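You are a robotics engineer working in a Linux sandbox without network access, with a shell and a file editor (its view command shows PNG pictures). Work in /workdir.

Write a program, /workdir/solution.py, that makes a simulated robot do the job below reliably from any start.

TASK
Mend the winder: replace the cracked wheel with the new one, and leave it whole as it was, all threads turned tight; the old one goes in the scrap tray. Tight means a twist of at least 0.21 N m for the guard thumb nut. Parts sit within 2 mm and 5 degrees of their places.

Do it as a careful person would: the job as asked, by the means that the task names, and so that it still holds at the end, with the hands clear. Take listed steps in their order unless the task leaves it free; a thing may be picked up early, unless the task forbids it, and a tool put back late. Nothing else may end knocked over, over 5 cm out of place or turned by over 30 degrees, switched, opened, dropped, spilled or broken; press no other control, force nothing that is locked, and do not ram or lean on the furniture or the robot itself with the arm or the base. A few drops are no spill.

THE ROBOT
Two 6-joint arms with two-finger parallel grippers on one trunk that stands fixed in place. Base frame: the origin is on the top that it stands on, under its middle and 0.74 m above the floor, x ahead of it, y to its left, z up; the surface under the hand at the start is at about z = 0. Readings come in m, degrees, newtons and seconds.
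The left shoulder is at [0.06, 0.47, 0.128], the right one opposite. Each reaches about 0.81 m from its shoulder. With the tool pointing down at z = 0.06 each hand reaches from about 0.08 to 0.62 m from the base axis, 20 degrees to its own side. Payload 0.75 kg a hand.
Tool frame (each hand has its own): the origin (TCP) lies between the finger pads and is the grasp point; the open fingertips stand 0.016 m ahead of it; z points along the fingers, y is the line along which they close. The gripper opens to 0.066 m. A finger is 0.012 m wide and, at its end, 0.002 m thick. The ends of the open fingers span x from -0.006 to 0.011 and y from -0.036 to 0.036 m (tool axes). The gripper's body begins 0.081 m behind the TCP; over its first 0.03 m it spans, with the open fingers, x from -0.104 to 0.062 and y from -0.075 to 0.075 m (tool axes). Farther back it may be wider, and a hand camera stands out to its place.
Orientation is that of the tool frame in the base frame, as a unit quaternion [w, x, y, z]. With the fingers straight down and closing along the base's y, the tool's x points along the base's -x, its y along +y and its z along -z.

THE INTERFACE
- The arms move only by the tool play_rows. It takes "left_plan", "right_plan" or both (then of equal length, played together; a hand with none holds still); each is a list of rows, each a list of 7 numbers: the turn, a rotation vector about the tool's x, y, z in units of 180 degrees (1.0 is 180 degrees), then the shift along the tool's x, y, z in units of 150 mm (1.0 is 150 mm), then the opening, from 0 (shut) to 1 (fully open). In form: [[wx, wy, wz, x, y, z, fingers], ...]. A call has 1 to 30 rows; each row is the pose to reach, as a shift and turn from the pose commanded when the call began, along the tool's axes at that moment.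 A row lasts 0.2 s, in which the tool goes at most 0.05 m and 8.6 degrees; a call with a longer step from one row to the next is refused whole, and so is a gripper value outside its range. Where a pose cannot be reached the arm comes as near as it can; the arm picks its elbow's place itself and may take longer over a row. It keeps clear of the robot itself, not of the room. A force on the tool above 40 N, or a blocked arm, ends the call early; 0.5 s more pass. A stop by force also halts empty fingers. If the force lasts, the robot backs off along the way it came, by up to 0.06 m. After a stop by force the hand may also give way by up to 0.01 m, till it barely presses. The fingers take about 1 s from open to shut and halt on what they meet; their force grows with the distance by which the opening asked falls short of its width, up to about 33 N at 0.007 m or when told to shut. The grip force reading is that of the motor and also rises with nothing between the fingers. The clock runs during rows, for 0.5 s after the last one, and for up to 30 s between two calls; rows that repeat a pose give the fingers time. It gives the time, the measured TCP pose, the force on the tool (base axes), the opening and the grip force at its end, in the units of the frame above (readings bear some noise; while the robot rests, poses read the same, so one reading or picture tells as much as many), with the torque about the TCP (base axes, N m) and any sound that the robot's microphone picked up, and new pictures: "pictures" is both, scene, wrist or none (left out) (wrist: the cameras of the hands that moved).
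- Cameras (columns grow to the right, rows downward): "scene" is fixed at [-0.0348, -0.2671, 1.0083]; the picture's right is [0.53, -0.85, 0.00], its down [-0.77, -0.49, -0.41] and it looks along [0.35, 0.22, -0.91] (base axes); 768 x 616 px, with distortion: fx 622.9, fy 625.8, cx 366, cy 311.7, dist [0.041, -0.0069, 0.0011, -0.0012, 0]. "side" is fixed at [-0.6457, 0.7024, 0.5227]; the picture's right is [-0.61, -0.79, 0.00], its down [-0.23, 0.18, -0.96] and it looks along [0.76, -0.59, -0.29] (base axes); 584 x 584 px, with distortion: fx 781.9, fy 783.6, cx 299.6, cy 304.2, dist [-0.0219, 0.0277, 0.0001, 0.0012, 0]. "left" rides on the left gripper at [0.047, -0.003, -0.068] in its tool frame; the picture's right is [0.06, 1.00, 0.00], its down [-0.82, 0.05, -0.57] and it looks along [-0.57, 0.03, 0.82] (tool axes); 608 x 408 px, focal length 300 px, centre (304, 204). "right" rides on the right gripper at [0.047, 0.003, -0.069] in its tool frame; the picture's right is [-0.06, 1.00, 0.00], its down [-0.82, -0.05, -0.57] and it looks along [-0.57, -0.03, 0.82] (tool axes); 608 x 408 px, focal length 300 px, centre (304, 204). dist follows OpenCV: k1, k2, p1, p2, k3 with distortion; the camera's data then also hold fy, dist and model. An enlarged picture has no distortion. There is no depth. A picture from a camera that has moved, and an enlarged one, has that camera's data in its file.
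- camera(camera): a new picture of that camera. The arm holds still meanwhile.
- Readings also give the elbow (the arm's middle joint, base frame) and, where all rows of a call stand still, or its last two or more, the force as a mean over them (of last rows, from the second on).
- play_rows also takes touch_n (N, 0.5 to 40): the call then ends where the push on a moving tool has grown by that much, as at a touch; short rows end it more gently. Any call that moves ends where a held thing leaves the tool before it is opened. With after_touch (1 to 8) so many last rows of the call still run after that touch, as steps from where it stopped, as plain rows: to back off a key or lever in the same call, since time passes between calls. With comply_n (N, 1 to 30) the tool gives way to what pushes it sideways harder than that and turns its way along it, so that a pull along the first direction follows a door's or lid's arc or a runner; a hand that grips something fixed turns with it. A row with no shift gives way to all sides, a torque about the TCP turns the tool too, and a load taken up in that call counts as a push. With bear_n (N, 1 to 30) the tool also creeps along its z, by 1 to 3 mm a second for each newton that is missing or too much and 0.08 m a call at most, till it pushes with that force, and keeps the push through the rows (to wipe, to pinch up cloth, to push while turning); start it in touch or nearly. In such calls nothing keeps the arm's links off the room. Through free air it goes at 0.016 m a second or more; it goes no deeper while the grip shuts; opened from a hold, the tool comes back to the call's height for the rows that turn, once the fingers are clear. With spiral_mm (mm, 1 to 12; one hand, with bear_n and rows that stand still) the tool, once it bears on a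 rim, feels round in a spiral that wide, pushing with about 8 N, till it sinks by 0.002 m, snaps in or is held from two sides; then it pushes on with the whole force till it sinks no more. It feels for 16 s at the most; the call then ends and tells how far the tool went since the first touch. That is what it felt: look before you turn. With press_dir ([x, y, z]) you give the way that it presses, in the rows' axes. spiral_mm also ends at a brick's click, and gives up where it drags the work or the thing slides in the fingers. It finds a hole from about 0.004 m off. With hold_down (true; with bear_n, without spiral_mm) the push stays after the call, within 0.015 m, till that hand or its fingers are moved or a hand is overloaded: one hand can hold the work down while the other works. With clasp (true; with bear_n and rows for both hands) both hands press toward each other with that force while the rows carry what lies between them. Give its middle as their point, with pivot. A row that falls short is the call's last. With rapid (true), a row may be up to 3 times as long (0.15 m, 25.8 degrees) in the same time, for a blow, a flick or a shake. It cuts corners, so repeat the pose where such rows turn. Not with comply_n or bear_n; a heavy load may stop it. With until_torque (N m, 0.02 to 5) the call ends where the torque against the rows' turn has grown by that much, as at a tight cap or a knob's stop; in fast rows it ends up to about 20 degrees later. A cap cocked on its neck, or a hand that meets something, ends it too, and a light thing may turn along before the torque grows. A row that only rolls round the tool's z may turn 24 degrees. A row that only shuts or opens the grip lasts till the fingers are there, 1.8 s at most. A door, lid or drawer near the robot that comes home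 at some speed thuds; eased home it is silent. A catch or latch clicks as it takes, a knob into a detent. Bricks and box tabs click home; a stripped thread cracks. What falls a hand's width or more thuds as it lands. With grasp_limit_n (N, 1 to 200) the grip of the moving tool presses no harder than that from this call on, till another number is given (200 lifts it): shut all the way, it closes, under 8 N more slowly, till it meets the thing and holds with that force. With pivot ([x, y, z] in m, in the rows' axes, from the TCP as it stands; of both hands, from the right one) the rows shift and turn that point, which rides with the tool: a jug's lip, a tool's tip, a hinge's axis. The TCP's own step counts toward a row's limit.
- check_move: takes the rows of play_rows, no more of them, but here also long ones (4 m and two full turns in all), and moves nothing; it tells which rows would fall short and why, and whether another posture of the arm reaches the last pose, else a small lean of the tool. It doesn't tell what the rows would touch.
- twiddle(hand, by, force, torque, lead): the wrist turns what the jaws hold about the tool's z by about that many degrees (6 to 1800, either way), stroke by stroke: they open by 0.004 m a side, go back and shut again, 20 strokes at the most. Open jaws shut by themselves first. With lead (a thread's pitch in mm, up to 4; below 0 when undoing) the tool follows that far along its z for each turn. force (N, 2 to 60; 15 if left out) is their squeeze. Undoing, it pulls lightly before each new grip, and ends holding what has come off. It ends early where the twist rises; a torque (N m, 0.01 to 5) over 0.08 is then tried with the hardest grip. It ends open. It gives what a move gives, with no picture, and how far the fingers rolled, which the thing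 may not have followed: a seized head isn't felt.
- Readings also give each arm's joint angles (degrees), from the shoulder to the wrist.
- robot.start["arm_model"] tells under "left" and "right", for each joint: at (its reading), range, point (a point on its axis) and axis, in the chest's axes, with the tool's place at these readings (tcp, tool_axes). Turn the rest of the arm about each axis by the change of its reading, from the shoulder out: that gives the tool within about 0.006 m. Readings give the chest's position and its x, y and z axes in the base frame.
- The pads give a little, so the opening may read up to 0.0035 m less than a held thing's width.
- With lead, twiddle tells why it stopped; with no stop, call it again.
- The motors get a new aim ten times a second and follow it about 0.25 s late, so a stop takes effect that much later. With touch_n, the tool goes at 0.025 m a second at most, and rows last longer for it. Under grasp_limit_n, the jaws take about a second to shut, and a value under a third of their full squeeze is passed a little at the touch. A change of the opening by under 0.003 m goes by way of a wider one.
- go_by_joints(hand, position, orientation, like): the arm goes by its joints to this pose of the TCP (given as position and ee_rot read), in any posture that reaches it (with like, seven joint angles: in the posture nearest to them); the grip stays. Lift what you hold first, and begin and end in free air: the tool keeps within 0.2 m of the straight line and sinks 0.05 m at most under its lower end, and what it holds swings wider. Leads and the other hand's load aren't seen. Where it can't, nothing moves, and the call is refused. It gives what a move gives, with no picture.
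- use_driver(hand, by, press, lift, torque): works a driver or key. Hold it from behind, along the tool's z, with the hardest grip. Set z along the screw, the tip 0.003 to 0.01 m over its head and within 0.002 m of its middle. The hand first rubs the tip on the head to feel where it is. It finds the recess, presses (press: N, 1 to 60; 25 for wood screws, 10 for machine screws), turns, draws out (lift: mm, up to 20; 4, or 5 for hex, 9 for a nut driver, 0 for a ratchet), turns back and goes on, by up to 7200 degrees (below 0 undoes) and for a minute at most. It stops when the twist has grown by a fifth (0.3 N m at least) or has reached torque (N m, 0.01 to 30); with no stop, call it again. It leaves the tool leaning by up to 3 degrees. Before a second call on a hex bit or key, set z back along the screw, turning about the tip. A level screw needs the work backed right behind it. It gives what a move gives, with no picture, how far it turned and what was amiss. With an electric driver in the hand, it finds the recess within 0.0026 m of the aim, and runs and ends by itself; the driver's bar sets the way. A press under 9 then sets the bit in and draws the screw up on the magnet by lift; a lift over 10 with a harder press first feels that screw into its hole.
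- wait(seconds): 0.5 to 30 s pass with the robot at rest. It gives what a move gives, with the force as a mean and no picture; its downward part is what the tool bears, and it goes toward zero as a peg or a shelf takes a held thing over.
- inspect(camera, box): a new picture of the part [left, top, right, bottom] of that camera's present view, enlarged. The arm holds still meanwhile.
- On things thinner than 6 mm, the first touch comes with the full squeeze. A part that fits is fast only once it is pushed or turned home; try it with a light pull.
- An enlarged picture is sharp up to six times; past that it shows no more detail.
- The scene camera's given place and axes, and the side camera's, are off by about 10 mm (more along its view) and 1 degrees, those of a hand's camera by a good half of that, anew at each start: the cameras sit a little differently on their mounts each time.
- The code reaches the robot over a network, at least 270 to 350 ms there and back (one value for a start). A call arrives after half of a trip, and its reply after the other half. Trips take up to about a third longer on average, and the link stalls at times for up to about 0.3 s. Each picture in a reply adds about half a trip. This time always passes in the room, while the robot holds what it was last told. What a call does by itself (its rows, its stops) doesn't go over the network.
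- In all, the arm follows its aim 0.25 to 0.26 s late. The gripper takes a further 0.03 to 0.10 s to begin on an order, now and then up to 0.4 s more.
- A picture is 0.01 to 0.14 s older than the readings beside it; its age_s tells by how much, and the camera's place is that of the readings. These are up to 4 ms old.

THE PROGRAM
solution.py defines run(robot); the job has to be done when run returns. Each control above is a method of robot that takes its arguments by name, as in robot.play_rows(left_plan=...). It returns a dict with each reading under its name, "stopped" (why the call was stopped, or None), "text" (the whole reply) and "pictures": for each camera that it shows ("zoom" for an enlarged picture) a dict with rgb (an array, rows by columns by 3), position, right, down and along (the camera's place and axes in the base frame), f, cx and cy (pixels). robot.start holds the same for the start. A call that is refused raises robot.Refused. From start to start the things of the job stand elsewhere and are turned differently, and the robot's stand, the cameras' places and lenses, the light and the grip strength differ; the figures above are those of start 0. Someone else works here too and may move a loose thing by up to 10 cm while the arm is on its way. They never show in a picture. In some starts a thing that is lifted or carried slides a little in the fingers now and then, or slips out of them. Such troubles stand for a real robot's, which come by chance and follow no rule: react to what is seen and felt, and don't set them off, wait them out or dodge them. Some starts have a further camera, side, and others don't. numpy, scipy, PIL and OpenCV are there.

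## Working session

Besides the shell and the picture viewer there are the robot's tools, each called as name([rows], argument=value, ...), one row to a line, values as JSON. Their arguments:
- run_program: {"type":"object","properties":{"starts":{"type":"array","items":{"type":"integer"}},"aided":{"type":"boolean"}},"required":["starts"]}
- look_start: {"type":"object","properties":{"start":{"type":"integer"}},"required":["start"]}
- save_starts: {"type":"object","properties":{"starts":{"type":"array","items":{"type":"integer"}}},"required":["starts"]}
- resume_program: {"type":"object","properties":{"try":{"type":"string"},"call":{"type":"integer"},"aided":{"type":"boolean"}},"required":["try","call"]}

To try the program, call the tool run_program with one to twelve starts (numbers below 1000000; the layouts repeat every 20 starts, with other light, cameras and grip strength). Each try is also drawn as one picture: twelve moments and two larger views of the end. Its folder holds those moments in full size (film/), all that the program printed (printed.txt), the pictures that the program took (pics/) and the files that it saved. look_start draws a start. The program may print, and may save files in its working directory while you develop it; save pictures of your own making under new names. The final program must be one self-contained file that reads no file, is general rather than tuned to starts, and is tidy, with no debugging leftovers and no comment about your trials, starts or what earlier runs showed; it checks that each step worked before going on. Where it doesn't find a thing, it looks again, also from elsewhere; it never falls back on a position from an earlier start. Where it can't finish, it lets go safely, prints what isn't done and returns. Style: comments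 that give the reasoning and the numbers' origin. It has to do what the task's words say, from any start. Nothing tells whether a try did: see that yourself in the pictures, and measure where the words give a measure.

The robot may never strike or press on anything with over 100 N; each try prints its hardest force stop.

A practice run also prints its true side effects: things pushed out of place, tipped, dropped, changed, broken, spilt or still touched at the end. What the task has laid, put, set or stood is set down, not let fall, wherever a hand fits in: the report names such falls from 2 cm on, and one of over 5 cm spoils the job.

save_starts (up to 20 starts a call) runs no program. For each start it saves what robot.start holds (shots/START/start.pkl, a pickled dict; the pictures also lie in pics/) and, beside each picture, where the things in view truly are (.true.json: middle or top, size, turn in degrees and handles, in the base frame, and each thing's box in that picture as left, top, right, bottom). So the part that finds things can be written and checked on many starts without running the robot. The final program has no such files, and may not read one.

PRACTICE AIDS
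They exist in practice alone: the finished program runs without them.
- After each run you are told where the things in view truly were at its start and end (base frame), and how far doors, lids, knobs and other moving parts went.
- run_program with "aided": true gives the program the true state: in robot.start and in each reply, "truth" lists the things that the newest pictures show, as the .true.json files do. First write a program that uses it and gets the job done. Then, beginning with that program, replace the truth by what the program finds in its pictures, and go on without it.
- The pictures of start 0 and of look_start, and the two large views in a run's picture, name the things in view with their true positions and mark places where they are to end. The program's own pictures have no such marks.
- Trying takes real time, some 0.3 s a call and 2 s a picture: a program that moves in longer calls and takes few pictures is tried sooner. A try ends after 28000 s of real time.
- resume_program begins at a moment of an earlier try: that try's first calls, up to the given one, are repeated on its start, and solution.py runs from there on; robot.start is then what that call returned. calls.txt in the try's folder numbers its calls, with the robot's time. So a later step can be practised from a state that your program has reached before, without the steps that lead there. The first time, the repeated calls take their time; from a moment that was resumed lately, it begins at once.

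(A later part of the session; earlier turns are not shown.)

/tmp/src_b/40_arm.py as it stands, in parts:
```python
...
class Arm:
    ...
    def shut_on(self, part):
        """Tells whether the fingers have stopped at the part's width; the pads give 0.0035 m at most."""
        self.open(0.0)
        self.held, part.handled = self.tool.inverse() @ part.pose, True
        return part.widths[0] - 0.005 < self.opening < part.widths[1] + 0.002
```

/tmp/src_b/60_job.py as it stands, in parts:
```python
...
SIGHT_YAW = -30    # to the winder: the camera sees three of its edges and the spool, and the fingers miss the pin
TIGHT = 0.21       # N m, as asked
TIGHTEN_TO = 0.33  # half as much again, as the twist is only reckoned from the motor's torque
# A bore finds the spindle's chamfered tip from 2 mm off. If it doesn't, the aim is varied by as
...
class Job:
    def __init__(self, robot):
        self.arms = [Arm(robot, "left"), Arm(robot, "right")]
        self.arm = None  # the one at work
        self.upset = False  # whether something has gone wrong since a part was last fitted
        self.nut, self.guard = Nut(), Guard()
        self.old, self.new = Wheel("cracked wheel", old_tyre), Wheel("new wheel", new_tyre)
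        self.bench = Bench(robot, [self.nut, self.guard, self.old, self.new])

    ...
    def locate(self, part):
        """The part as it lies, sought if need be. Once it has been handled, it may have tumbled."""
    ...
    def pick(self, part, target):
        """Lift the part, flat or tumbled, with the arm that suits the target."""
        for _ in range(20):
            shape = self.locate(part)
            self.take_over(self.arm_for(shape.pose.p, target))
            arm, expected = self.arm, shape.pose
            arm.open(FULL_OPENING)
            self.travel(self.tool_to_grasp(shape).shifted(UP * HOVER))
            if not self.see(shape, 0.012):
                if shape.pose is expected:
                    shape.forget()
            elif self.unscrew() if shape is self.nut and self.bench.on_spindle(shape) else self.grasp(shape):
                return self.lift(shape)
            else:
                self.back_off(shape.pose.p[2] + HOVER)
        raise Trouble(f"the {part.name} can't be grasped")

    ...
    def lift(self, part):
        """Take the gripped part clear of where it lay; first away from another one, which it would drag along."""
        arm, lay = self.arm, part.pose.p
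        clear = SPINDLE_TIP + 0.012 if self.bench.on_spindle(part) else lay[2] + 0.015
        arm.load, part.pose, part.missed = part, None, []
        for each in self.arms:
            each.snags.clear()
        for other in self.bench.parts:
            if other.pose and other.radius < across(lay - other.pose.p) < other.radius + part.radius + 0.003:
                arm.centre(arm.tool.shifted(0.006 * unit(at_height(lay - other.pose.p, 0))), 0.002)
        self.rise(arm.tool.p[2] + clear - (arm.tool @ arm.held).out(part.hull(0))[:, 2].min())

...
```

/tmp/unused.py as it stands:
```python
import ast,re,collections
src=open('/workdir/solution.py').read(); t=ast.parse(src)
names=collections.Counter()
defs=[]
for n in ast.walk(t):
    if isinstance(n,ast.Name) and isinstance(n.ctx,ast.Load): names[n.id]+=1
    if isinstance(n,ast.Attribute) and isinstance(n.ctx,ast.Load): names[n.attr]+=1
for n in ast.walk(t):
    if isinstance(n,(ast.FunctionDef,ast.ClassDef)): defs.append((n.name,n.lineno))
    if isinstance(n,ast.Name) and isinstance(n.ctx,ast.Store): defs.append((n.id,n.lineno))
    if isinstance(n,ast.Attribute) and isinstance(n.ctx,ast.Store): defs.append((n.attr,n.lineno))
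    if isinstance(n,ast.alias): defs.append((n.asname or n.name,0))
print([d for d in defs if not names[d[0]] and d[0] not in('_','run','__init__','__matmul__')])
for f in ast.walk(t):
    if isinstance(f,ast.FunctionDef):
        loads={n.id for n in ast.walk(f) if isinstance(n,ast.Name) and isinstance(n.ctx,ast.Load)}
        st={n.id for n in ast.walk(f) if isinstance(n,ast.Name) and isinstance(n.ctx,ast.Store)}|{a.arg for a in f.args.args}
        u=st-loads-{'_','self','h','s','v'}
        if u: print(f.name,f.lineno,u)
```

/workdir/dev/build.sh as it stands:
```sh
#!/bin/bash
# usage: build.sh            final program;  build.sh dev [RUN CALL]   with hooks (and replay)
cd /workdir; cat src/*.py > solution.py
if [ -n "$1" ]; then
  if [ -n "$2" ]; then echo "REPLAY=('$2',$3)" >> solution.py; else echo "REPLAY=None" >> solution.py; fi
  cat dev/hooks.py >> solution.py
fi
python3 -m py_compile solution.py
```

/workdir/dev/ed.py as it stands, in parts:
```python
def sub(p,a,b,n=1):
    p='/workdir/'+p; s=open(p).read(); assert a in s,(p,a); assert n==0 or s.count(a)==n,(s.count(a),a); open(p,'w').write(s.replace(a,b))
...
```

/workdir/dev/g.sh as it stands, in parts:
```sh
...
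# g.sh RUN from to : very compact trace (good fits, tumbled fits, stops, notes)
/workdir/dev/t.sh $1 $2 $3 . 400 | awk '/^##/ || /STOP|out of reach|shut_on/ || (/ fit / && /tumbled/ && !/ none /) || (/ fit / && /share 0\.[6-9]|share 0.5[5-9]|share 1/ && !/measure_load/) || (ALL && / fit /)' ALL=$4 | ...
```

```bash
cd /workdir && cat src/30_things.py
```

```text
# ---------------------------------------------------------------- the things
# Sizes are measured from enlarged pictures. The winder's frame lies on the
# bench under the spindle, with y toward the spool. The leaflet's lies in
# the middle of its footprint, with x away from its printed face.

BODY_X, BODY_Y, BODY_TOP, BODY_ROUNDING = (-0.0475, 0.0475), (-0.0798, 0.120), 0.0472, 0.009
SPOOL, SPOOL_RADIUS, SPOOL_TOP = (0.020, 0.0951), 0.0119, 0.0866
BOBBIN, BOBBIN_RADIUS, BOBBIN_TOP = (-0.020, -0.062), 0.0099, 0.0627
SPINDLE_TIP, PITCH, THREAD_TRAVEL = 0.0925, 0.00125, 0.0075
WALL_Y = -0.65  # the winder is screwed to the bench, and the bench stands in a corner
SEARCHED_X, SEARCHED_Y = (-0.44, 0.28), (-0.52, 0.65)  # the bench, less the hand's width along the walls
TRAY_X, TRAY_Y, TRAY_RIM, TRAY_WALL, TRAY_FLOOR = (-0.05, 0.05), (-0.065, 0.065), 0.025, 0.007, 0.004
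LEAFLET_FOOT, LEAFLET_END, LEAFLET_RIDGE, LEAFLET_LEAN = 0.0965, 0.21, 0.265, 0.14
LEAFLET_FACE = unit(np.array([-LEAFLET_RIDGE, 0, LEAFLET_LEAN]))


def border(xs, ys, z, grow=0.0):
    """Points round a rectangle that is grown by that much."""
    (x0, x1), (y0, y1) = np.add(xs, (-grow, grow)), np.add(ys, (-grow, grow))
    return np.vstack([grid((x0, x1), np.linspace(y0, y1, 9), z), grid(np.linspace(x0, x1, 6)[1:-1], (y0, y1), z)])


def winder_outline(eye):
    """The body's rounded upper edges, the spool and the bobbin."""
    r = BODY_ROUNDING
    (x0, x1), (y0, y1), z = np.add(BODY_X, (r, -r)), np.add(BODY_Y, (r, -r)), BODY_TOP - r
    stretches = []
    for start, end, side, count in (((x0, y0, z), (x0, y1, z), (-1, 0, 0), 50),
                                    ((x1, y0, z), (x1, y1, z), (1, 0, 0), 50),
                                    ((x0, y0, z), (x1, y0, z), (0, -1, 0), 25),
                                    ((x0, y1, z), (x1, y1, z), (0, 1, 0), 25)):
        if (eye - start) @ side < r:  # else the wall below this edge shows, and hides its outline
            stretches.append(flank(start, end, r, side + 0.2 * UP, cream, wood, eye, count))
    sideways = np.cross(UP, eye - [*SPOOL, 0])
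    if across(sideways) > 0.03:
        stretches += [flank((*SPOOL, 0.054), (*SPOOL, 0.084), SPOOL_RADIUS, side, red, but(red), eye, 10)
                      for side in (sideways, -sideways)]
    return stretches + [rim(radius, top, colour, but(colour), eye, far_side(radius, eye, middle), middle, 36)
                        for middle, radius, top, colour in ((SPOOL, SPOOL_RADIUS, SPOOL_TOP, red),
                                                            (BOBBIN, BOBBIN_RADIUS, BOBBIN_TOP, steel))]


def tray_outline(eye):
    corners = grid(TRAY_X, TRAY_Y, TRAY_RIM - 0.001)[[0, 1, 3, 2]]
    sides = polygon(corners, blue, [but(blue)] * 4, 20)
    return [side for side in sides if (eye - side[0][0]) @ side[2][0] < 0]


def on_leaflet(ys, heights):
    points = grid(0.0, ys, heights)
    points[:, 0] = LEAFLET_LEAN * points[:, 2] / LEAFLET_RIDGE - LEAFLET_FOOT
    return points


def leaflet_outline(eye):
    corners = on_leaflet((-LEAFLET_END, LEAFLET_END), (0.0, LEAFLET_RIDGE))[[0, 2, 3, 1]]
    return polygon(corners, paper, [wood] + [but(paper)] * 3, 30)


WINDER_MARKS = [(cream, border(BODY_X, BODY_Y, BODY_TOP, -0.008)),
                (but(cream), border(BODY_X, BODY_Y, 0.02, 0.02))]
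SPOOL_MARK = (red, circle(0.007, SPOOL_TOP - 0.003, 8) + [*SPOOL, 0])
TRAY_MARKS = [(blue, border(TRAY_X, TRAY_Y, TRAY_RIM, -0.008)),
              (but(blue), border(TRAY_X, TRAY_Y, 0.015, 0.012))]
LEAFLET_MARKS = [(paper, on_leaflet(np.linspace(-0.195, 0.195, 9), (0.015, 0.12))),
                 (wood, grid(-LEAFLET_FOOT - 0.015, np.linspace(-0.2, 0.2, 12))),
                 (but(paper), on_leaflet((-0.23, 0.23), (0.01, 0.04, 0.08, 0.14, 0.2))),
                 (paper, on_leaflet((-0.195, 0.195), (0.04, 0.08, 0.14, 0.2)))]

ASKEW = 15  # degrees; a part that sits in the fingers at more of a slant is set down and gripped anew


class Part:
    """A round part of the stack. Its frame lies in the middle of its top face."""

    name = radius = height = seated_top = colour = marks = None
    insets = None  # the radii of the circles that show on its top and its bottom face
    bore = None    # how far the bore reaches down from the top face
    bite = None    # how far the frame lies beyond the TCP in a grasp
    shares = (0.45, 0.8)  # of its outline, with which it may be and surely is there; other things give up to 0.3
    knurled = upside_down = handled = False

    def __init__(self):
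        self.widths = (2 * self.radius, 2 * self.radius)  # between the fingers, at least and at most
        self.opening = min(2 * self.radius + 0.016, FULL_OPENING)
        self.pose = None  # where it was last seen or left; None while in a hand or out of sight
        self.missed = []  # where it was thought to be and couldn't be picked up
        self.rests = []   # where it has been set aside

    def forget(self):
        if self.pose:
            self.missed.append(self.pose.p)
            self.pose = None

    @cached_property
    def tumbled(self):
        return Tumbled(self)

    def hull(self, margin=0.001):
        return np.vstack([circle(self.radius + margin, z, 24) for z in (margin, -self.height)])

    def level(self, held):
        """Given how it sits in the tool frame: the frame there that is to be level when it is set down."""
        axis = held.R[:, 2]
        if angle_between(axis, -UP) > ASKEW:  # its top face comes as nearly up as the hand can lean
            lean = np.clip(np.arctan2(-axis[0], -axis[2]), *np.radians(LEANS))
            axis = -np.array([np.sin(lean), 0, np.cos(lean)])
        return Pose(held.p, swing(-UP, axis) @ FINGERS_DOWN)

    def wrench(self, closing):
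        """0 if pads that close along this line meet its band square on, 1 if on its faces, more if they twist it."""
        along = (closing @ self.pose.R[:, 2]) ** 2
        return 10 * abs(closing[2]) + along + 10 * along * (1 - along)

    def fits(self, view, guess):
        """Poses that it may have near this one, each with how well it fits. Once handled, it may lean on something."""
        start, turn_doubt = (guess, 8) if angle_between(guess.R[:, 2], UP) > ASKEW else (Pose(guess.p), 1.5)
        for doubt in (0.003, 0.006):
            pose, share = view.fit(self.outline, start, doubt, turn_doubt, snap=True)
            yield pose, share * (abs(pose.p[2] - guess.p[2]) < 2.5 * doubt)
        for yaw in range(0, 360, 60) if self.handled and not self.knurled else ():
            pose = Pose(guess.p, spin(yaw) @ turn([0, 0.5, 0]))
            for doubt in (0.02, 0.008, 0.003):
                pose, share = view.fit(self.outline, pose, doubt, 15)
            yield pose, (share - 0.15) * (pose.R[2, 2] > 0.55)  # with more freedom, anything fits better

    def make_out(self, look, guess):
        """Its exact pose, if an enlarged picture shows its shape and size near this one."""
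        view, best, (fair, sure) = look(guess.p, 2.2 * self.radius), None, self.shares
        for pose, share in self.fits(view, guess):
            if share > fair and self.recognise(view, pose):
                best, fair = pose, share
                if share > sure:
                    break
        return best

    def recognise(self, view, pose):
        """Whether what has this outline is the part."""
        return True

    def perches(self):
        """Where it may be on the spindle, in the winder's frame. A ring slides on, but a cup can hang askew."""
        aside = np.linspace(-0.02, 0.02, 11) if self.bore < self.height else 0.0
        return grid(aside, aside, np.arange(self.seated_top, SPINDLE_TIP + self.bore, 0.002))


class Nut(Part):
    name, radius, height, bore, seated_top, bite = "thumb nut", 0.015, 0.015, 0.015, 0.087, 0.0055
    colour, insets, shares, knurled = staticmethod(steel), (0.0054, 0.0054), (0.55, 0.55), True
    marks = [(steel, np.vstack([circle(0.008), circle(0.012)])), (but(steel), circle(0.0205, -0.004, 16))]

    def outline(self, eye):
        return [rim(0.0143, 0.0, steel, anything), rim(0.0054, 0.0, anything, steel, count=24)]


class Guard(Part):
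    name, radius, height, bore, seated_top, bite = "guard", 0.029, 0.026, 0.003, 0.072, -0.003
    colour, insets = staticmethod(red), (0.0045, 0.0254)
    marks = [(red, np.vstack([circle(0.021), circle(0.026)])), (but(red), circle(0.037, -0.008, 16))]

    def outline(self, eye):
        near = far_side(self.radius, eye)[0]
        return [rim(self.radius, -0.0005, red, but(red), eye, (near, 180), count=90),
                rim(self.radius, -0.0255, anything, but(red), eye, (0, near - 15), count=60)]

    def recognise(self, view, pose):
        """It is a cup, so it also shows which way up it is: the mouth's edge scores 0.7, the plain top 0."""
        self.upside_down = view.agreement(lambda eye: [rim(self.insets[1], 0.0, anything, anything)], pose)[0] > 0.3
        return True


class Wheel(Part):
    radius, height, bore, seated_top, bite = 0.0195, 0.013, 0.013, 0.0645, 0.0065
    insets = (0.0133, 0.0133)

    def __init__(self, name, tyre):
        super().__init__()
        self.name, self.tyre, self.colour = name, tyre, tyre
        self.marks = [(yellow, circle(0.009)), (tyre, circle(0.016))]

    def outline(self, eye):
        """The hub's chamfer is lit on the near side; elsewhere it is as dark as a new tyre."""
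        near = far_side(self.radius, eye)[0]
        return [rim(0.0134, 0.0, yellow, self.tyre, eye, (0, 40)),
                rim(0.0128 if self.tyre is new_tyre else 0.0133, 0.0, yellow, self.tyre, eye, (80, 180)),
                rim(self.radius, -0.0012, self.tyre, anything, eye, (near + 10, 180)),
                rim(self.radius, -0.012, self.tyre, anything, eye, (0, near - 10))]

    def recognise(self, view, pose):
        """The old tyre has gone grey: it has 0.6 to 1.4 of the picture's median brightness, the new one 0.2 to 0.6."""
        shade = view.colour_at(pose.out(circle(0.016))).max() / np.median(view.rgb[view.masked == 0].max(1))
        return 0 < shade < 0.72 if self.tyre is new_tyre else shade > 0.58 or not self.handled


class Tumbled(Part):
    """A part that stands on its rim or leans. Its frame lies in its middle, with z toward its top face."""

    bite = 0.008  # the fingertips then clear the ground
    handled = True

    def __init__(self, part):
        self.part, self.name, self.radius, self.height = part, part.name, part.radius, part.radius
        self.marks = [(part.colour, circle(0.3 * part.height, 0.7 * part.radius)),
                      (but(part.colour), circle(1.2 * part.radius + 0.005, 0, 16))]
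        super().__init__()
        self.widths = (part.height, np.hypot(part.height, 2 * part.radius))

    def hull(self, margin=0.001):
        return self.part.hull(margin) + UP * self.part.height / 2

    def topple(self):
        """Let go at a slant, it falls on the face that is down, unless its middle lies over its rim."""
        part, rise = self.part, self.pose.R[2, 2]
        if abs(rise) > part.height / np.hypot(part.height, 2 * part.radius):
            part.pose, part.upside_down, self.pose = Pose(at_height(self.pose.p, part.height)), rise < 0, None

    def outline(self, eye):
        """The face that shows, and the band. A steel face mirrors the ground, and is seen only from the front."""
        part, either, sideways = self.part, (anything, anything), np.cross(UP, eye)
        face, inset = np.copysign(part.height / 2, eye[2]), part.insets[int(eye[2] < 0)]
        circles = [rim(inset, face, *either, count=max(int(1500 * inset), 12)),
                   rim(self.radius - 0.0005, face, *either, count=60)]
        if across(eye) < (0.7 * abs(eye[2]) if part.knurled else 1.2 * self.radius):
            return circles
        ends = np.outer((face - np.sign(face) * 0.0011, np.sign(face) * 0.0011 - face), UP)  # it is chamfered
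        flanks = [flank(*ends, self.radius, side, *either, eye, 12) for side in (sideways, -sideways)]
        arcs = [rim(self.radius, z, *either, eye, (0, far_side(self.radius, eye)[0]), count=48) for z in ends[:, 2]]
        if not part.knurled:
            return flanks + (circles + arcs[1:] if abs(eye[2]) > part.height else arcs)
        ribs = [spin(bearing(eye) + angle) @ [self.radius, 0, 0] for angle in range(-50, 51, 25)]
        knurls = [flank(*(0.6 * ends + rib), 0.0, sideways, *either, eye, 5) for rib in ribs]
        return circles[:1] + flanks + arcs + knurls

    def make_out(self, look, guess):
        """Try it every way round. Only the band is sure to have its colour: the nut's faces mirror the ground."""
        view, alike = look(guess.p, 0.1), self.part.insets[0] == self.part.insets[1]

        def best(poses, shifts, count):
            found = []
            for pose in poses:
                band = rim(self.radius, 0, anything, anything, pose.into(view.pose.p), (0, 60), count=24)[0]
                colour = view.scan([(self.part.colour, band)], pose.p + shifts, pose.R)
                likely = colour >= min(0.6, colour.max())
                score = view.agreement(self.outline, pose, shifts[likely]) * colour[likely]
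                score -= 0.01 * np.linalg.norm((pose.p + shifts[likely] - guess.p) / [0.01, 0.01, 0.004], axis=1)
                score -= 0.08 * min(3 * abs(pose.R[2, 2]), 1)  # it can lean only against something
                found.append((score.max(), pose.shifted(shifts[likely][score.argmax()])))
            return sorted(found, key=lambda scored: -scored[0])[:count]

        sight = swing(UP, guess.p - view.pose.p)
        coarse, fine = np.linspace(-0.012, 0.012, 17), np.linspace(-0.001, 0.001, 5)
        found = best([Pose(guess.p, spin(yaw) @ turn([0, np.radians(tilt), 0]))
                      for yaw, tilt, _ in grid(range(0, 180 if alike else 360, 10), range(40, 141, 25))],
                     grid(coarse, coarse, 2 * coarse[::4]) @ sight.T, 5)
        shifts = grid(fine, fine, 4 * fine[::2]) @ sight.T
        for count in (3, 1):
            found = best([Pose(pose.p, spin(yaw) @ pose.R @ turn([0, np.radians(tilt), 0]))
                          for _, pose in found for yaw, tilt, _ in grid((-4, 0, 4), (-6, 0, 6))], shifts, count)
        score, pose = found[0]
        # It scores 0.4 to 0.8, but 0.3 in the shade of the hand. Which face is the top is best told by the guess.
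        if score > (0.25 if np.linalg.norm(guess.p - view.pose.p) < 0.2 else 0.35):
            return pose if pose.R[:, 2] @ guess.R[:, 2] > -0.3 else pose @ Pose(R=FINGERS_DOWN)
```

```bash
cd /workdir && cat > /tmp/e90.py <<'EOF'
import sys; sys.path.insert(0,'/workdir/dev')
from ed import *
J='src/60_job.py'
sub(J,'''TIGHT = 0.21       # N m, as asked
''','''TRIES = 20         # at one thing, before giving up: enough for each arm to come at it in several ways
TIGHT = 0.21       # N m, as asked
''')
sub(J,'''        self.upset = False  # whether something has gone wrong since a part was last fitted
''','''        self.upset = False  # whether something has gone wrong since a part was last fitted
        self.approaches = 0  # how often a part has been gone for since one was last lifted
''')
sub(J,'''        for _ in range(20):
            shape = self.locate(part)
''','''        while self.approaches < TRIES:
            self.approaches += 1
            shape = self.locate(part)
''')
sub(J,'''        arm.load, part.pose, part.missed = part, None, []
''','''        arm.load, part.pose, part.missed, self.approaches = part, None, [], 0
''')
sub(J,'''        for _ in range(20):
            try:
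''','''        for _ in range(TRIES):
            try:
''')
sub('src/40_arm.py','''< self.opening < part.widths[1] + 0.002''','''< self.opening < part.widths[1] + 0.0005''')
EOF
python3 /tmp/e90.py && grep -n "TRIES\|approaches" src/*.py; cat dev/drop2.py; cat dev/hooks.py | head -80; ls; ls runs 2>/dev/null | tail -5
```

```text
src/60_job.py:7:TRIES = 20         # at one thing, before giving up: enough for each arm to come at it in several ways
src/60_job.py:21:        self.approaches = 0  # how often a part has been gone for since one was last lifted
src/60_job.py:245:        while self.approaches < TRIES:
src/60_job.py:246:            self.approaches += 1
src/60_job.py:283:        arm.load, part.pose, part.missed, self.approaches = part, None, [], 0
src/60_job.py:413:        for _ in range(TRIES):

# practice only: drop the nut on purpose again and again, to try the recovery
RNG=np.random.default_rng(int(time.time()*1e6)%2**31); ROUNDS=4
def tell(tag,part):
    JOB.bench.camera.look(); t=SPY.truth.get(TRUE[part.name]); c=mm(np.array(t['centre'])-SPY.spindle).round().astype(int)
    say('##',tag,c,t['tilt']); return '%s %s t%d%s'%(tag,c,t['tilt'],'' if t['n']>=SPY.n else ' stale')
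def right_way_up(part):
    JOB.measure_load(); part.upside_down=SPY.truth.get(TRUE[part.name])['tilt']>90; LAID.append('U' if part.upside_down else 'ok'); return not part.upside_down
def drops(self):
    part=self.nut; self.survey(); self.bring(part,self.spindle,right_way_up)
    for k in range(ROUNDS):
        arm=self.arm; a=RNG.uniform(0,360); r=RNG.choice([RNG.uniform(0,0.02),RNG.uniform(0.02,0.05)]); n0=SPY.n; LAID.clear()
        p=self.over_spindle(RNG.uniform(0.125,0.14))+spin(a)@[r,0,0]
        if not arm.reaches(self.working_point(self.spindle())): p[1]+=0.08*np.sign(arm.shoulder[1])
        self.upset=True
        with suppress(Mishap):
            self.travel(Pose(p,self.tool_to_put(part,self.over_spindle(0.11)).R)); arm.load=None
            arm.grip=(2*part.radius+0.004)/FULL_OPENING; arm.shift(spin(a)@[0.006,0,0],step=0.004)
        arm.open(FULL_OPENING); SPY.wait(seconds=2)
        line=tell('fell',part)
        if SPY.truth[TRUE[part.name]]['centre'][2]<-0.05: _print(line); return
        try: self.bring(part,self.spindle,right_way_up if k<ROUNDS-1 else self.screw_on)
        except Trouble as e: _print(line,*LAID,'FAILED',n0); raise
        _print(line,*LAID,n0,'+%d'%(SPY.n-n0))
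LAID=[]
def turn_up(self,part,_l=Job.turn_up):
    _l(self,part); LAID.append(tell('laid',part).split()[-1])
Job.turn_up=turn_up
Job.steps=lambda self:[('drops',lambda: drops(self))]


# ======================= development hooks =======================
import pickle, time, glob, traceback, sys
np.set_printoptions(precision=4, suppress=True, linewidth=220)
LOG=[]; TRACE=open('trace.txt','w'); FITS=[]
def mm(v): return np.round(np.asarray(v)*1000,1)
def say(*a): print(*a,file=TRACE,flush=True)
_print=print
def print(*a,**k):
    if 'file' in k: return _print(*a,**k)
    say('##',*a)
    if not str(a[0]).startswith('done') and a[0]!=LAST[0]: _print(*a)
    LAST[0]=a[0]
LAST=[None]
def pack(r):
    r=dict(r); r['pictures']={k:{**{a:b for a,b in p.items() if a!='rgb'},'png':cv2.imencode('.png',p['rgb'])[1]} for k,p in (r.get('pictures') or {}).items()}
    return r
def unpack(r):
    r=dict(r); r['pictures']={k:{**p,'rgb':cv2.imdecode(p['png'],1)} for k,p in r['pictures'].items()}
    return r
def where():
    names=[f.name for f in traceback.extract_stack() if f.name not in ('<module>','<lambda>','run','_run','call','where','wrapped','play','<listcomp>','fit') and f.filename==__file__]
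    return '>'.join(names[-3:])
class Spy:
    def __init__(s,robot):
        s._r=robot; s.start=robot.start; s.Refused=robot.Refused; s.n=0; s.truth={}; s.queue=[]
        if REPLAY:
            old=pickle.load(open(glob.glob('/workdir/runs/%s*/log.pkl'%REPLAY[0])[0],'rb'))
            s.start=unpack(old[0]['r']); s.queue=old[1:REPLAY[1]+1]
        LOG.append(dict(n=0,call='start',r=pack(s.start))); s.keep(s.start)
    def keep(s,r):
        for t in r.get('truth') or []:
            if 'centre' in t: s.truth[t['name']]={**t,'n':s.n}
    def __getattr__(s,name):
        def call(**kw):
            if s.queue:
                l=s.queue.pop(0); assert l['call']==name,('replay differs',l['n'],l['call'],name); r=unpack(l['r'])
            else: r=getattr(s._r,name)(**kw)
            s.n+=1; s.keep(r); LOG.append(dict(n=s.n,call=name,kw=kw,r=pack(r),where=where()))
            if name=='play_rows':
                a=[a for a in JOB.arms if a.side+'_plan' in kw][0]; sd=a.side; W=JOB.bench.winder
                p=np.array(r[sd+'_position'])+a.shift_error-(W.p if W else 0)
                more=[l for l in r['text'].split('\n') if l and not l.startswith(('left_','right_','left joints','right joints','chest','time','stopped'))]
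                say('%4d %s %5.0f %s'%(s.n,sd[0],r['time'],where()),len(kw[sd+'_plan']),'p',*mm(p),'lag',*mm(a.aim.p-a.read.p).round().astype(int),'F',*r[sd+'_force'],'M',r[sd+'_moment'][2],'o',round(r[sd+'_opening']*1000,1),(r['stopped'] or '')[:150],*more)
            if name=='check_move' and 'short' in r['text']: say('%4d    check %s'%(s.n,where()),re.sub(r'(\d+, )+',lambda m:m[0].split()[0]+'..',r['text'])[:140])
            return r
        return call
TRUE={'thumb nut':'guard thumb nut','guard':'wheel guard','cracked wheel':'cracked wheel','new wheel':'new wheel'}
def truth_of(part):
    t=SPY.truth.get(TRUE[part.name]); 
    if not t or t['n']<SPY.n-1 or SPY.spindle is None: return None
    return np.array(t['centre'])+UP*part.height/2-SPY.spindle, t.get('tilt')
_fit=View.fit
def fit(self,outline,guess,sd,td,snap=False):
    pose,share=_fit(self,outline,guess,sd,td,snap)
    part=[p for p in JOB.bench.parts if p.outline==outline]; kind=part[0].name if part else outline.__name__; more=''
    if part and JOB.bench.winder:
        inhand=where().endswith('measure_load'); P=JOB.arm.tool@pose if inhand else pose; t=truth_of(part[0])
        more='at %s tilt %.1f'%(mm(P.p-JOB.bench.winder.p),angle_between(P.R[:,2],UP))+(' ERR %s truetilt %s'%(mm(P.p-JOB.bench.winder.p-t[0]),t[1]) if t else '')+(' held %s'%mm(pose.p) if inhand else '')
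    say('%4d    fit %s %s share %.2f moved %s %s'%(SPY.n,where(),kind,share,mm(pose.p-guess.p),np.round(np.degrees(rotvec_of(pose.R@guess.R.T)),1)),more)
    FITS.append(dict(n=SPY.n,kind=kind,where=where(),cam=(self.pose.p,self.pose.R),guess=(guess.p,guess.R),got=(pose.p,pose.R),share=share,sd=sd,td=td,snap=snap,mask=cv2.imencode('.png',self.masked)[1],truth=part and truth_of(part[0]),W=JOB.bench.winder and (JOB.bench.winder.p,JOB.bench.winder.R),tool=JOB.arm and (JOB.arm.tool.p,JOB.arm.tool.R),opening=JOB.arm and JOB.arm.opening))
    return pose,share
View.fit=fit
_mo=Tumbled.make_out
def make_out(self,look,guess):
    V=[]; S=[]
    def lk(*a): V.append(look(*a)); return V[-1]
    pose=_mo(self,lk,guess); t=SPY.truth.get(TRUE[self.name]); v=V[0]; P=pose or guess
    true=t and np.array(t['centre'])-SPY.spindle+JOB.bench.winder.p
    say('%4d    fit %s tumbled %s'%(SPY.n,where(),self.name),'%.2f'%v.agreement(self.outline,pose)[0] if pose else 'none','at',mm(P.p-JOB.bench.winder.p).round(),'t%.0f y%.0f'%(angle_between(P.R[:,2],UP),bearing(P.R[:,2])%180),*(('ERR',mm(P.p-true).round(),'true',t['tilt'],(t['yaw']+90)%180) if t else ()))
    FITS.append(dict(n=SPY.n,kind='tumbled '+self.name,where=where(),cam=(v.pose.p,v.pose.R),guess=(guess.p,guess.R),got=(P.p,P.R),share=float(bool(pose)),mask=cv2.imencode('.png',v.masked)[1],truth=t and (true,t['tilt'],t['yaw']),W=(JOB.bench.winder.p,JOB.bench.winder.R)))
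    return pose
Tumbled.make_out=make_out
_cand=View.candidates
def candidates(self,*a,**k):
    c=_cand(self,*a,**k); say('%4d    scan %s'%(SPY.n,where()),[round(float(s),2) for _,s in c][:6]); return c
View.candidates=candidates
_init=Job.__init__
def init(self,robot):
__pycache__
dev
pics
runs
shots
solution.py
src
start0
view
037_start271
037_start275
037_start276
037_start277
037_start278
```

```bash
cd /workdir && cat src/20_vision.py
```

```text
# ---------------------------------------------------------------- seeing
# A colour is a function of hue (degrees), saturation and brightness (0..255)
# that gives 0..1. The things' hues are: guard and spool 3, bench 30, wheel hub
# 43, winder body and paper 55 (pale), tray 218. The ramps leave room for a
# camera's colour cast, for shade and for the lamp's glare.

WOOD_RGB = np.array([120, 90, 58])


def ramp(x, zero, one):
    return np.clip((x - zero) / (one - zero), 0, 1)


def red(h, s, v):
    return ramp(abs(h - 1), 21, 13) * ramp(s, 0.12, 0.25) * ramp(v, 20, 35)


def wood(h, s, v):
    return ramp(h, 10, 18) * ramp(h, 52, 43) * ramp(s, 0.18, 0.32) * ramp(v, 25, 40)


def cream(h, s, v):
    return ramp(h, 28, 38) * ramp(h, 130, 100) * ramp(s, 0.46, 0.36) * ramp(v, 60, 90)


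def paper(h, s, v):
    return ramp(s, 0.4, 0.3) * ramp(v, 80, 110)


def steel(h, s, v):
    return ramp(s, 0.32, 0.2) * ramp(v, 35, 50)


def yellow(h, s, v):
    """Brass, which the lamp's glare turns white."""
    return np.maximum(ramp(h, 30, 36) * ramp(h, 64, 56) * ramp(s, 0.35, 0.5) * ramp(v, 30, 50), ramp(v, 215, 240))


def black(h, s, v):
    return ramp(v * (1 + 2 * ramp(s, 0.25, 0.6)), 125, 85)


def new_tyre(h, s, v):
    return ramp(s, 0.45, 0.3) * ramp(v, 105, 75)


def old_tyre(h, s, v):
    return ramp(s, 0.42, 0.28) * ramp(v, 30, 50)


def blue(h, s, v):
    return ramp(abs(h - 218), 35, 20) * ramp(s, 0.15, 0.3)


def anything(h, s, v):
    return np.ones_like(v)


def changed(h, s, v):
    """Nothing is, till View.compare has shown otherwise."""
    return np.zeros_like(v)


def but(colour):
    return lambda h, s, v: 1 - colour(h, s, v)


def hue_sat_val(rgb):
    h, s, v = cv2.split(cv2.cvtColor(rgb, cv2.COLOR_RGB2HSV))
    return (h + 60) % 360 - 60, s, v


class View:
    """A picture, freed of distortion, and the pose of the camera that took it."""

    def __init__(self, picture, gains=1.0):
        rgb = picture["rgb"]
        self.focal = np.array([picture["f"], picture.get("fy", picture["f"])], float)
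        self.middle = np.array([picture["cx"], picture["cy"]], float) - 0.5
        if np.any(picture.get("dist", 0)):
            lens = np.diag([*self.focal, 1.0])
            lens[:2, 2] = self.middle
            rgb = cv2.undistort(rgb, lens, np.array(picture["dist"], float))
        self.rgb = (rgb * gains).astype(np.float32)
        self.size = np.array(rgb.shape[1::-1])
        axes = np.c_[picture["right"], picture["down"], picture["along"]]
        self.pose = Pose(picture["position"], Rotation.from_matrix(axes).as_matrix())
        self.masked = np.zeros(rgb.shape[:2], np.uint8)
        self.layers = {}

    def project(self, points):
        q = self.pose.into(points)
        return q[..., :2] / np.maximum(q[..., 2:], 1e-3) * self.focal + self.middle

    def pixels(self, uv):
        """Row and column of each image point, and whether it is in plain view."""
        col, row = np.moveaxis(np.clip(np.rint(uv), 0, self.size - 1).astype(int), -1, 0)
        inside = np.all((uv > 3) & (uv < self.size - 4), axis=-1)
        return row, col, inside & (self.masked[row, col] == 0)

    def colour_at(self, points):
        row, col, seen = self.pixels(self.project(points))
        return np.median(self.rgb[row, col][seen], 0) if seen.any() else np.zeros(3)

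    def fill(self, image, points, value):
        """Paint over where this convex body shows. It is cut off just before the lens."""
        ahead = self.pose.into(points)[:, 2] - 0.01
        front, back = ahead > 0, ahead <= 0
        share = ahead[front, None, None] / (ahead[front, None, None] - ahead[back, None])
        cuts = points[front, None] + share * (points[back] - points[front, None])
        if front.any():
            uv = self.project(np.vstack([points[front], cuts.reshape(-1, 3)]))
            cv2.fillPoly(image, [cv2.convexHull(uv.astype(np.int32))], value)

    def mask(self, points):
        """Leave out what lies behind this convex body."""
        self.fill(self.masked, points, 1)

    def compare(self, earlier):
        """Note where this picture differs from an earlier one. Grain gives 0.02, shadows 0.2, a part 0.4 or more."""
        difference = gaussian_filter(np.log((self.rgb + 20) / (earlier.rgb + 20)), (1, 1, 0))
        self.layers[changed] = ramp(np.linalg.norm(difference, axis=2), 0.05, 0.3)

    def scan(self, marks, spots, axes=np.eye(3)):
        """How well (0..1) a thing would match the picture at each of these spots.

        marks lists colours with the thing's points that must show them. Points
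        out of view don't count, but a colour needs a third of its points in view.
        """
        score = np.ones(len(spots))
        for colour, points in marks:
            if colour not in self.layers:
                self.layers[colour] = colour(*hue_sat_val(cv2.blur(self.rgb, (2, 2))))
            left = np.flatnonzero(score > 0.25)
            row, col, seen = self.pixels(self.project(spots[left, None] + points @ axes.T))
            hits = (self.layers[colour][row, col] * seen).sum(1)
            score[score <= 0.25] = 0
            score[left] *= hits / np.maximum(seen.sum(1), len(points) / 3)
        return score

    def candidates(self, marks, spots, yaws=(0,), count=4, odds=1.0):
        """The best matching poses, at least 2 cm apart, with their scores. odds favours some spots."""
        scores = np.array([self.scan(marks, spots, spin(yaw)) for yaw in yaws]) * odds
        score, found = scores.max(0), []
        while len(found) < count and np.any(score > 0.3):
            best = score.argmax()
            found.append((Pose(spots[best], spin(yaws[scores[:, best].argmax()])), score[best]))
            score = score * (across(spots - spots[best]) > 0.02)
        return found

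    def box_round(self, point, radius):
        """The part of the picture that holds this ball, at most six times enlarged."""
        half_height = radius * self.focal[1] / np.linalg.norm(point - self.pose.p)
        half = self.size / 2 * np.clip(2 * half_height / self.size[1], 1 / 6, 1)
        middle = np.clip(self.project(point), half, self.size - half)
        return [int(round(edge)) for edge in (*(middle - half), *(middle + half))]

    def edges(self, points, along, outward, inner, outer, reach):
        """Seek the edge between two colours across an outline, up to reach pixels off.

        Gives the edge's image points, their normals, which were in view and which found.
        """
        uv = self.project(points)
        tangent = unit(self.project(points + 1e-4 * along) - uv)
        normal = tangent[:, ::-1] * [1, -1]
        normal *= np.sign(((self.project(points + 1e-4 * outward) - uv) * normal).sum(1))[:, None]
        beside = 5  # colours are judged this many half pixels off an edge, clear of its blur
        steps = np.arange(-2 * reach - beside, 2 * reach + beside + 1) / 2
        line = uv[:, None] + steps[:, None] * normal[:, None]
        profile = sum(cv2.remap(self.rgb, (line + k * tangent[:, None]).astype(np.float32), None,
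                                cv2.INTER_LINEAR, borderMode=cv2.BORDER_REPLICATE)
                      for k in (-1, 0, 1)) / 3
        slope = np.linalg.norm(gaussian_filter1d(profile, 1.4, axis=1, order=1), axis=2)
        hsv = hue_sat_val(profile)
        match = np.roll(inner(*hsv), beside, 1) * np.roll(outer(*hsv), -beside, 1)
        peak = (slope >= np.roll(slope, 1, 1)) & (slope > np.roll(slope, -1, 1))
        score = slope * match * (peak & (match > 0.25)) * (1 - 0.5 * (steps / (reach + 1)) ** 2)
        best = score[:, beside:-beside].argmax(1) + beside
        each = np.arange(len(best))
        # Blur mixes light, not grey levels: the true edge is where the light changes fastest.
        light = np.linalg.norm(gaussian_filter1d(profile ** 2.2, 1.4, axis=1, order=1), axis=2)
        top = best + light[each[:, None], best[:, None] + [-2, -1, 0, 1, 2]].argmax(1) - 2
        a, b, c = (light[each, top + k] for k in (-1, 0, 1))
        offset = steps[top] + np.clip(0.25 * (a - c) / np.minimum(a - 2 * b + c, -1e-6), -0.5, 0.5)
        edge = uv + offset[:, None] * normal
        seen = self.pixels(uv)[2]
        return edge, normal, seen, seen & self.pixels(edge)[2] & (score[each, best] > 1.0)

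    @cached_property
    def slopes(self):
        """Squared as complex numbers, the slopes of light and dark edges point the same way."""
        slope = (gaussian_filter(self.rgb, (1.5, 1.5, 0), (0, 1, 0))
                 + 1j * gaussian_filter(self.rgb, (1.5, 1.5, 0), (1, 0, 0)))
        return (slope ** 2).sum(2) / ((abs(slope) ** 2).sum(2) + 20)

    def agreement(self, outline, pose, shifts=np.zeros((1, 3))):
        """For each shift, how well the outline runs along edges: 1 if all of it does, about 0 by chance."""
        stretches = outline(pose.into(self.pose.p))
        points, along = (np.vstack([s[k] for s in stretches]) @ pose.R.T for k in (0, 1))
        points += pose.p
        tangent = unit(self.project(points + 1e-4 * along) - self.project(points)) @ [1, 1j]
        row, col, seen = self.pixels(self.project(points + shifts[:, None]))
        return -((self.slopes[row, col] / tangent ** 2).real * seen).sum(1) / np.maximum(seen.sum(1), len(points) / 2)

    def snap(self, outline, guess, doubt):
        """Shift a thing by up to twice the doubt, to where most of its outline runs along edges."""
        sideways, deep = np.linspace(-2, 2, 41), np.linspace(-2, 2, 9)
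        shifts = grid(sideways, sideways, deep) @ swing(UP, guess.p - self.pose.p).T * np.max(doubt)
        score = self.agreement(outline, guess, shifts) - 0.01 * ((shifts / doubt) ** 2).sum(1)
        return guess.shifted(shifts[score.argmax()])

    def fit(self, outline, guess, shift_doubt, turn_doubt, snap=False):
        """Move a thing from its guessed pose till its outline lies on the picture's edges.

        outline(eye) lists, as seen from eye in the thing's frame, stretches of
        (points, along, outward, inner colour, outer colour). The doubts (m and
        degrees, for all or each axis) say how firmly the guess holds. Small things,
        whose edges crowd, are best snapped first. Gives the pose and the share of
        the visible outline that was found in its place.
        """
        doubt = np.r_[np.ones(3) * shift_doubt, np.ones(3) * np.radians(turn_doubt)]
        scale = self.focal[0] / np.linalg.norm(guess.p - self.pose.p)  # pixels a metre
        pose = self.snap(outline, guess, shift_doubt) if snap else guess
        reach = 6 if snap else int(2.5 * doubt[:3].max() * scale)
        for reach in [r for r in (reach, reach // 2, reach // 2, reach // 4) if r > 3] + [3, 3]:
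            stretches = [s for s in outline(pose.into(self.pose.p)) if len(s[0])]
            points = np.vstack([s[0] for s in stretches])
            edge, normal, seen, found = map(np.concatenate, zip(*(
                self.edges(pose.out(p), t @ pose.R.T, n @ pose.R.T, inner, outer, reach)
                for p, t, n, inner, outer in stretches)))
            for leniency in np.geomspace(reach / 2, reach / 6, 5):
                world = pose.out(points)
                uv = self.project(world)
                miss = ((uv - edge) * normal).sum(1)
                gain = np.stack([((self.project(world + 1e-5 * axis) - uv) * normal).sum(1) / 1e-5
                                 for axis in np.eye(3)], 1)
                slopes = np.c_[gain, np.cross(world - pose.p, gain)] * doubt
                weight = found / (1 + (miss / leniency) ** 2) ** 2
                strayed = np.r_[pose.p - guess.p, rotvec_of(pose.R @ guess.R.T)] / doubt
                step = -doubt * np.linalg.solve((slopes.T * weight) @ slopes + np.eye(6),
                                                slopes.T @ (weight * miss) + strayed)
                pose = Pose(pose.p + step[:3], turn(step[3:]) @ pose.R)
        in_place = found & (abs(miss) < max(1.2, 0.0003 * scale))  # no edge is quite sharp
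        return pose, in_place.sum() / max(seen.sum(), 30)


class Camera:
    def __init__(self, robot, name):
        self.robot, self.name, self.gains = robot, name, 1.0
        self.lens = View(robot.start["pictures"][name])

    def look(self, point=None, radius=None):
        """A new picture: the whole one, or that ball enlarged."""
        if point is None:
            return View(self.robot.camera(camera=self.name)["pictures"][self.name], self.gains)
        box = self.lens.box_round(point, radius)
        return View(self.robot.inspect(camera=self.name, box=box)["pictures"]["zoom"], self.gains)

    def balance(self, view, bench_points):
        """Undo a strong colour cast, judged by points that mostly show the bench."""
        cast = np.log(view.colour_at(bench_points) / WOOD_RGB + 1e-3)
        if np.ptp(cast) > 0.3:  # grain and sheen account for up to 0.15
            self.gains = self.gains * np.exp(0.85 * (cast.mean() - cast))  # sheen makes it look stronger


def rim(radius, z, inner, outer, eye=None, arc=(0, 180), middle=(0, 0), count=72):
    """Outline of a level circle; given eye, only its stretch within so many degrees of the eye's side."""
    outward = circle(1.0, 0.0, count)
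    if eye is not None:
        off = abs(wrap(np.arange(count) * 360 / count - bearing(eye - [*middle, 0])))
        outward = outward[(off >= arc[0]) & (off <= arc[1])]
    return radius * outward + [*middle, z], np.cross(UP, outward), outward, inner, outer


def far_side(radius, eye, middle=(0, 0)):
    """The arc of a cylinder's top edge that stands against the background."""
    return np.degrees(np.arccos(min(radius / across(eye - [*middle, 0]), 1))), 180


def flank(start, end, radius, side, inner, outer, eye, count):
    """Outline, on the given side, of a round bar that runs from start to end."""
    start, end = np.array(start, float), np.array(end, float)
    along = unit(end - start)
    sight = eye - start - along * ((eye - start) @ along)
    sideways = unit(np.cross(along, sight))
    share = min(radius / np.linalg.norm(sight), 1.0)
    outward = unit(sight) * share + sideways * np.sign(sideways @ side) * np.sqrt(1 - share ** 2)
    return (np.linspace(start, end, count) + radius * outward,
            np.tile(along, (count, 1)), np.tile(outward, (count, 1)), inner, outer)


def polygon(corners, inner, outer, count):
    """Outline of a flat, convex shape; outer gives the colour beyond each of its sides."""
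    corners = np.array(corners, float)
    stretches = []
    for start, end, beyond in zip(corners, np.roll(corners, -1, 0), outer):
        points = np.linspace(start, end, count + 4)[2:-2]
        stretches.append((points, np.tile(unit(end - start), (count, 1)),
                          np.tile(unit((start + end) / 2 - corners.mean(0)), (count, 1)), inner, beyond))
    return stretches
```

```bash
cd /workdir && dev/build.sh && awk 'length>120' solution.py | wc -l && python3 /tmp/unused.py; wc -l solution.py; grep -n "open(\|pickle\|import" solution.py | head -30; cp solution.py /tmp/final_c.py; rm -rf /tmp/src_c; cp -r src /tmp/src_c
```

```text
0
[]
leaflet_outline 478 {'eye'}
recognise 560 {'view', 'pose'}
outline 575 {'eye'}
1762 solution.py
13:import re
14:from contextlib import suppress
15:from functools import cached_property
16:from itertools import islice
18:import cv2
19:import numpy as np
20:from scipy.ndimage import gaussian_filter, gaussian_filter1d
21:from scipy.spatial.transform import Rotation
988:    def open(self, opening):
996:        self.open(0.0)
1283:        arm.open(0.05)  # the fingers read true once they have moved
1284:        arm.open(FULL_OPENING)
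1443:            arm.open(FULL_OPENING)
1457:        arm.open(part.opening)
1489:            arm.open(min(max(arm.opening, 0.03) + 0.008, FULL_OPENING))
1515:            arm.open(part.opening)
1589:                arm.open(part.opening)
1637:        arm.open(nut.opening - 0.003)
1698:        arm.open(nut.opening - 0.003)
1710:        arm.open(nut.opening)
```

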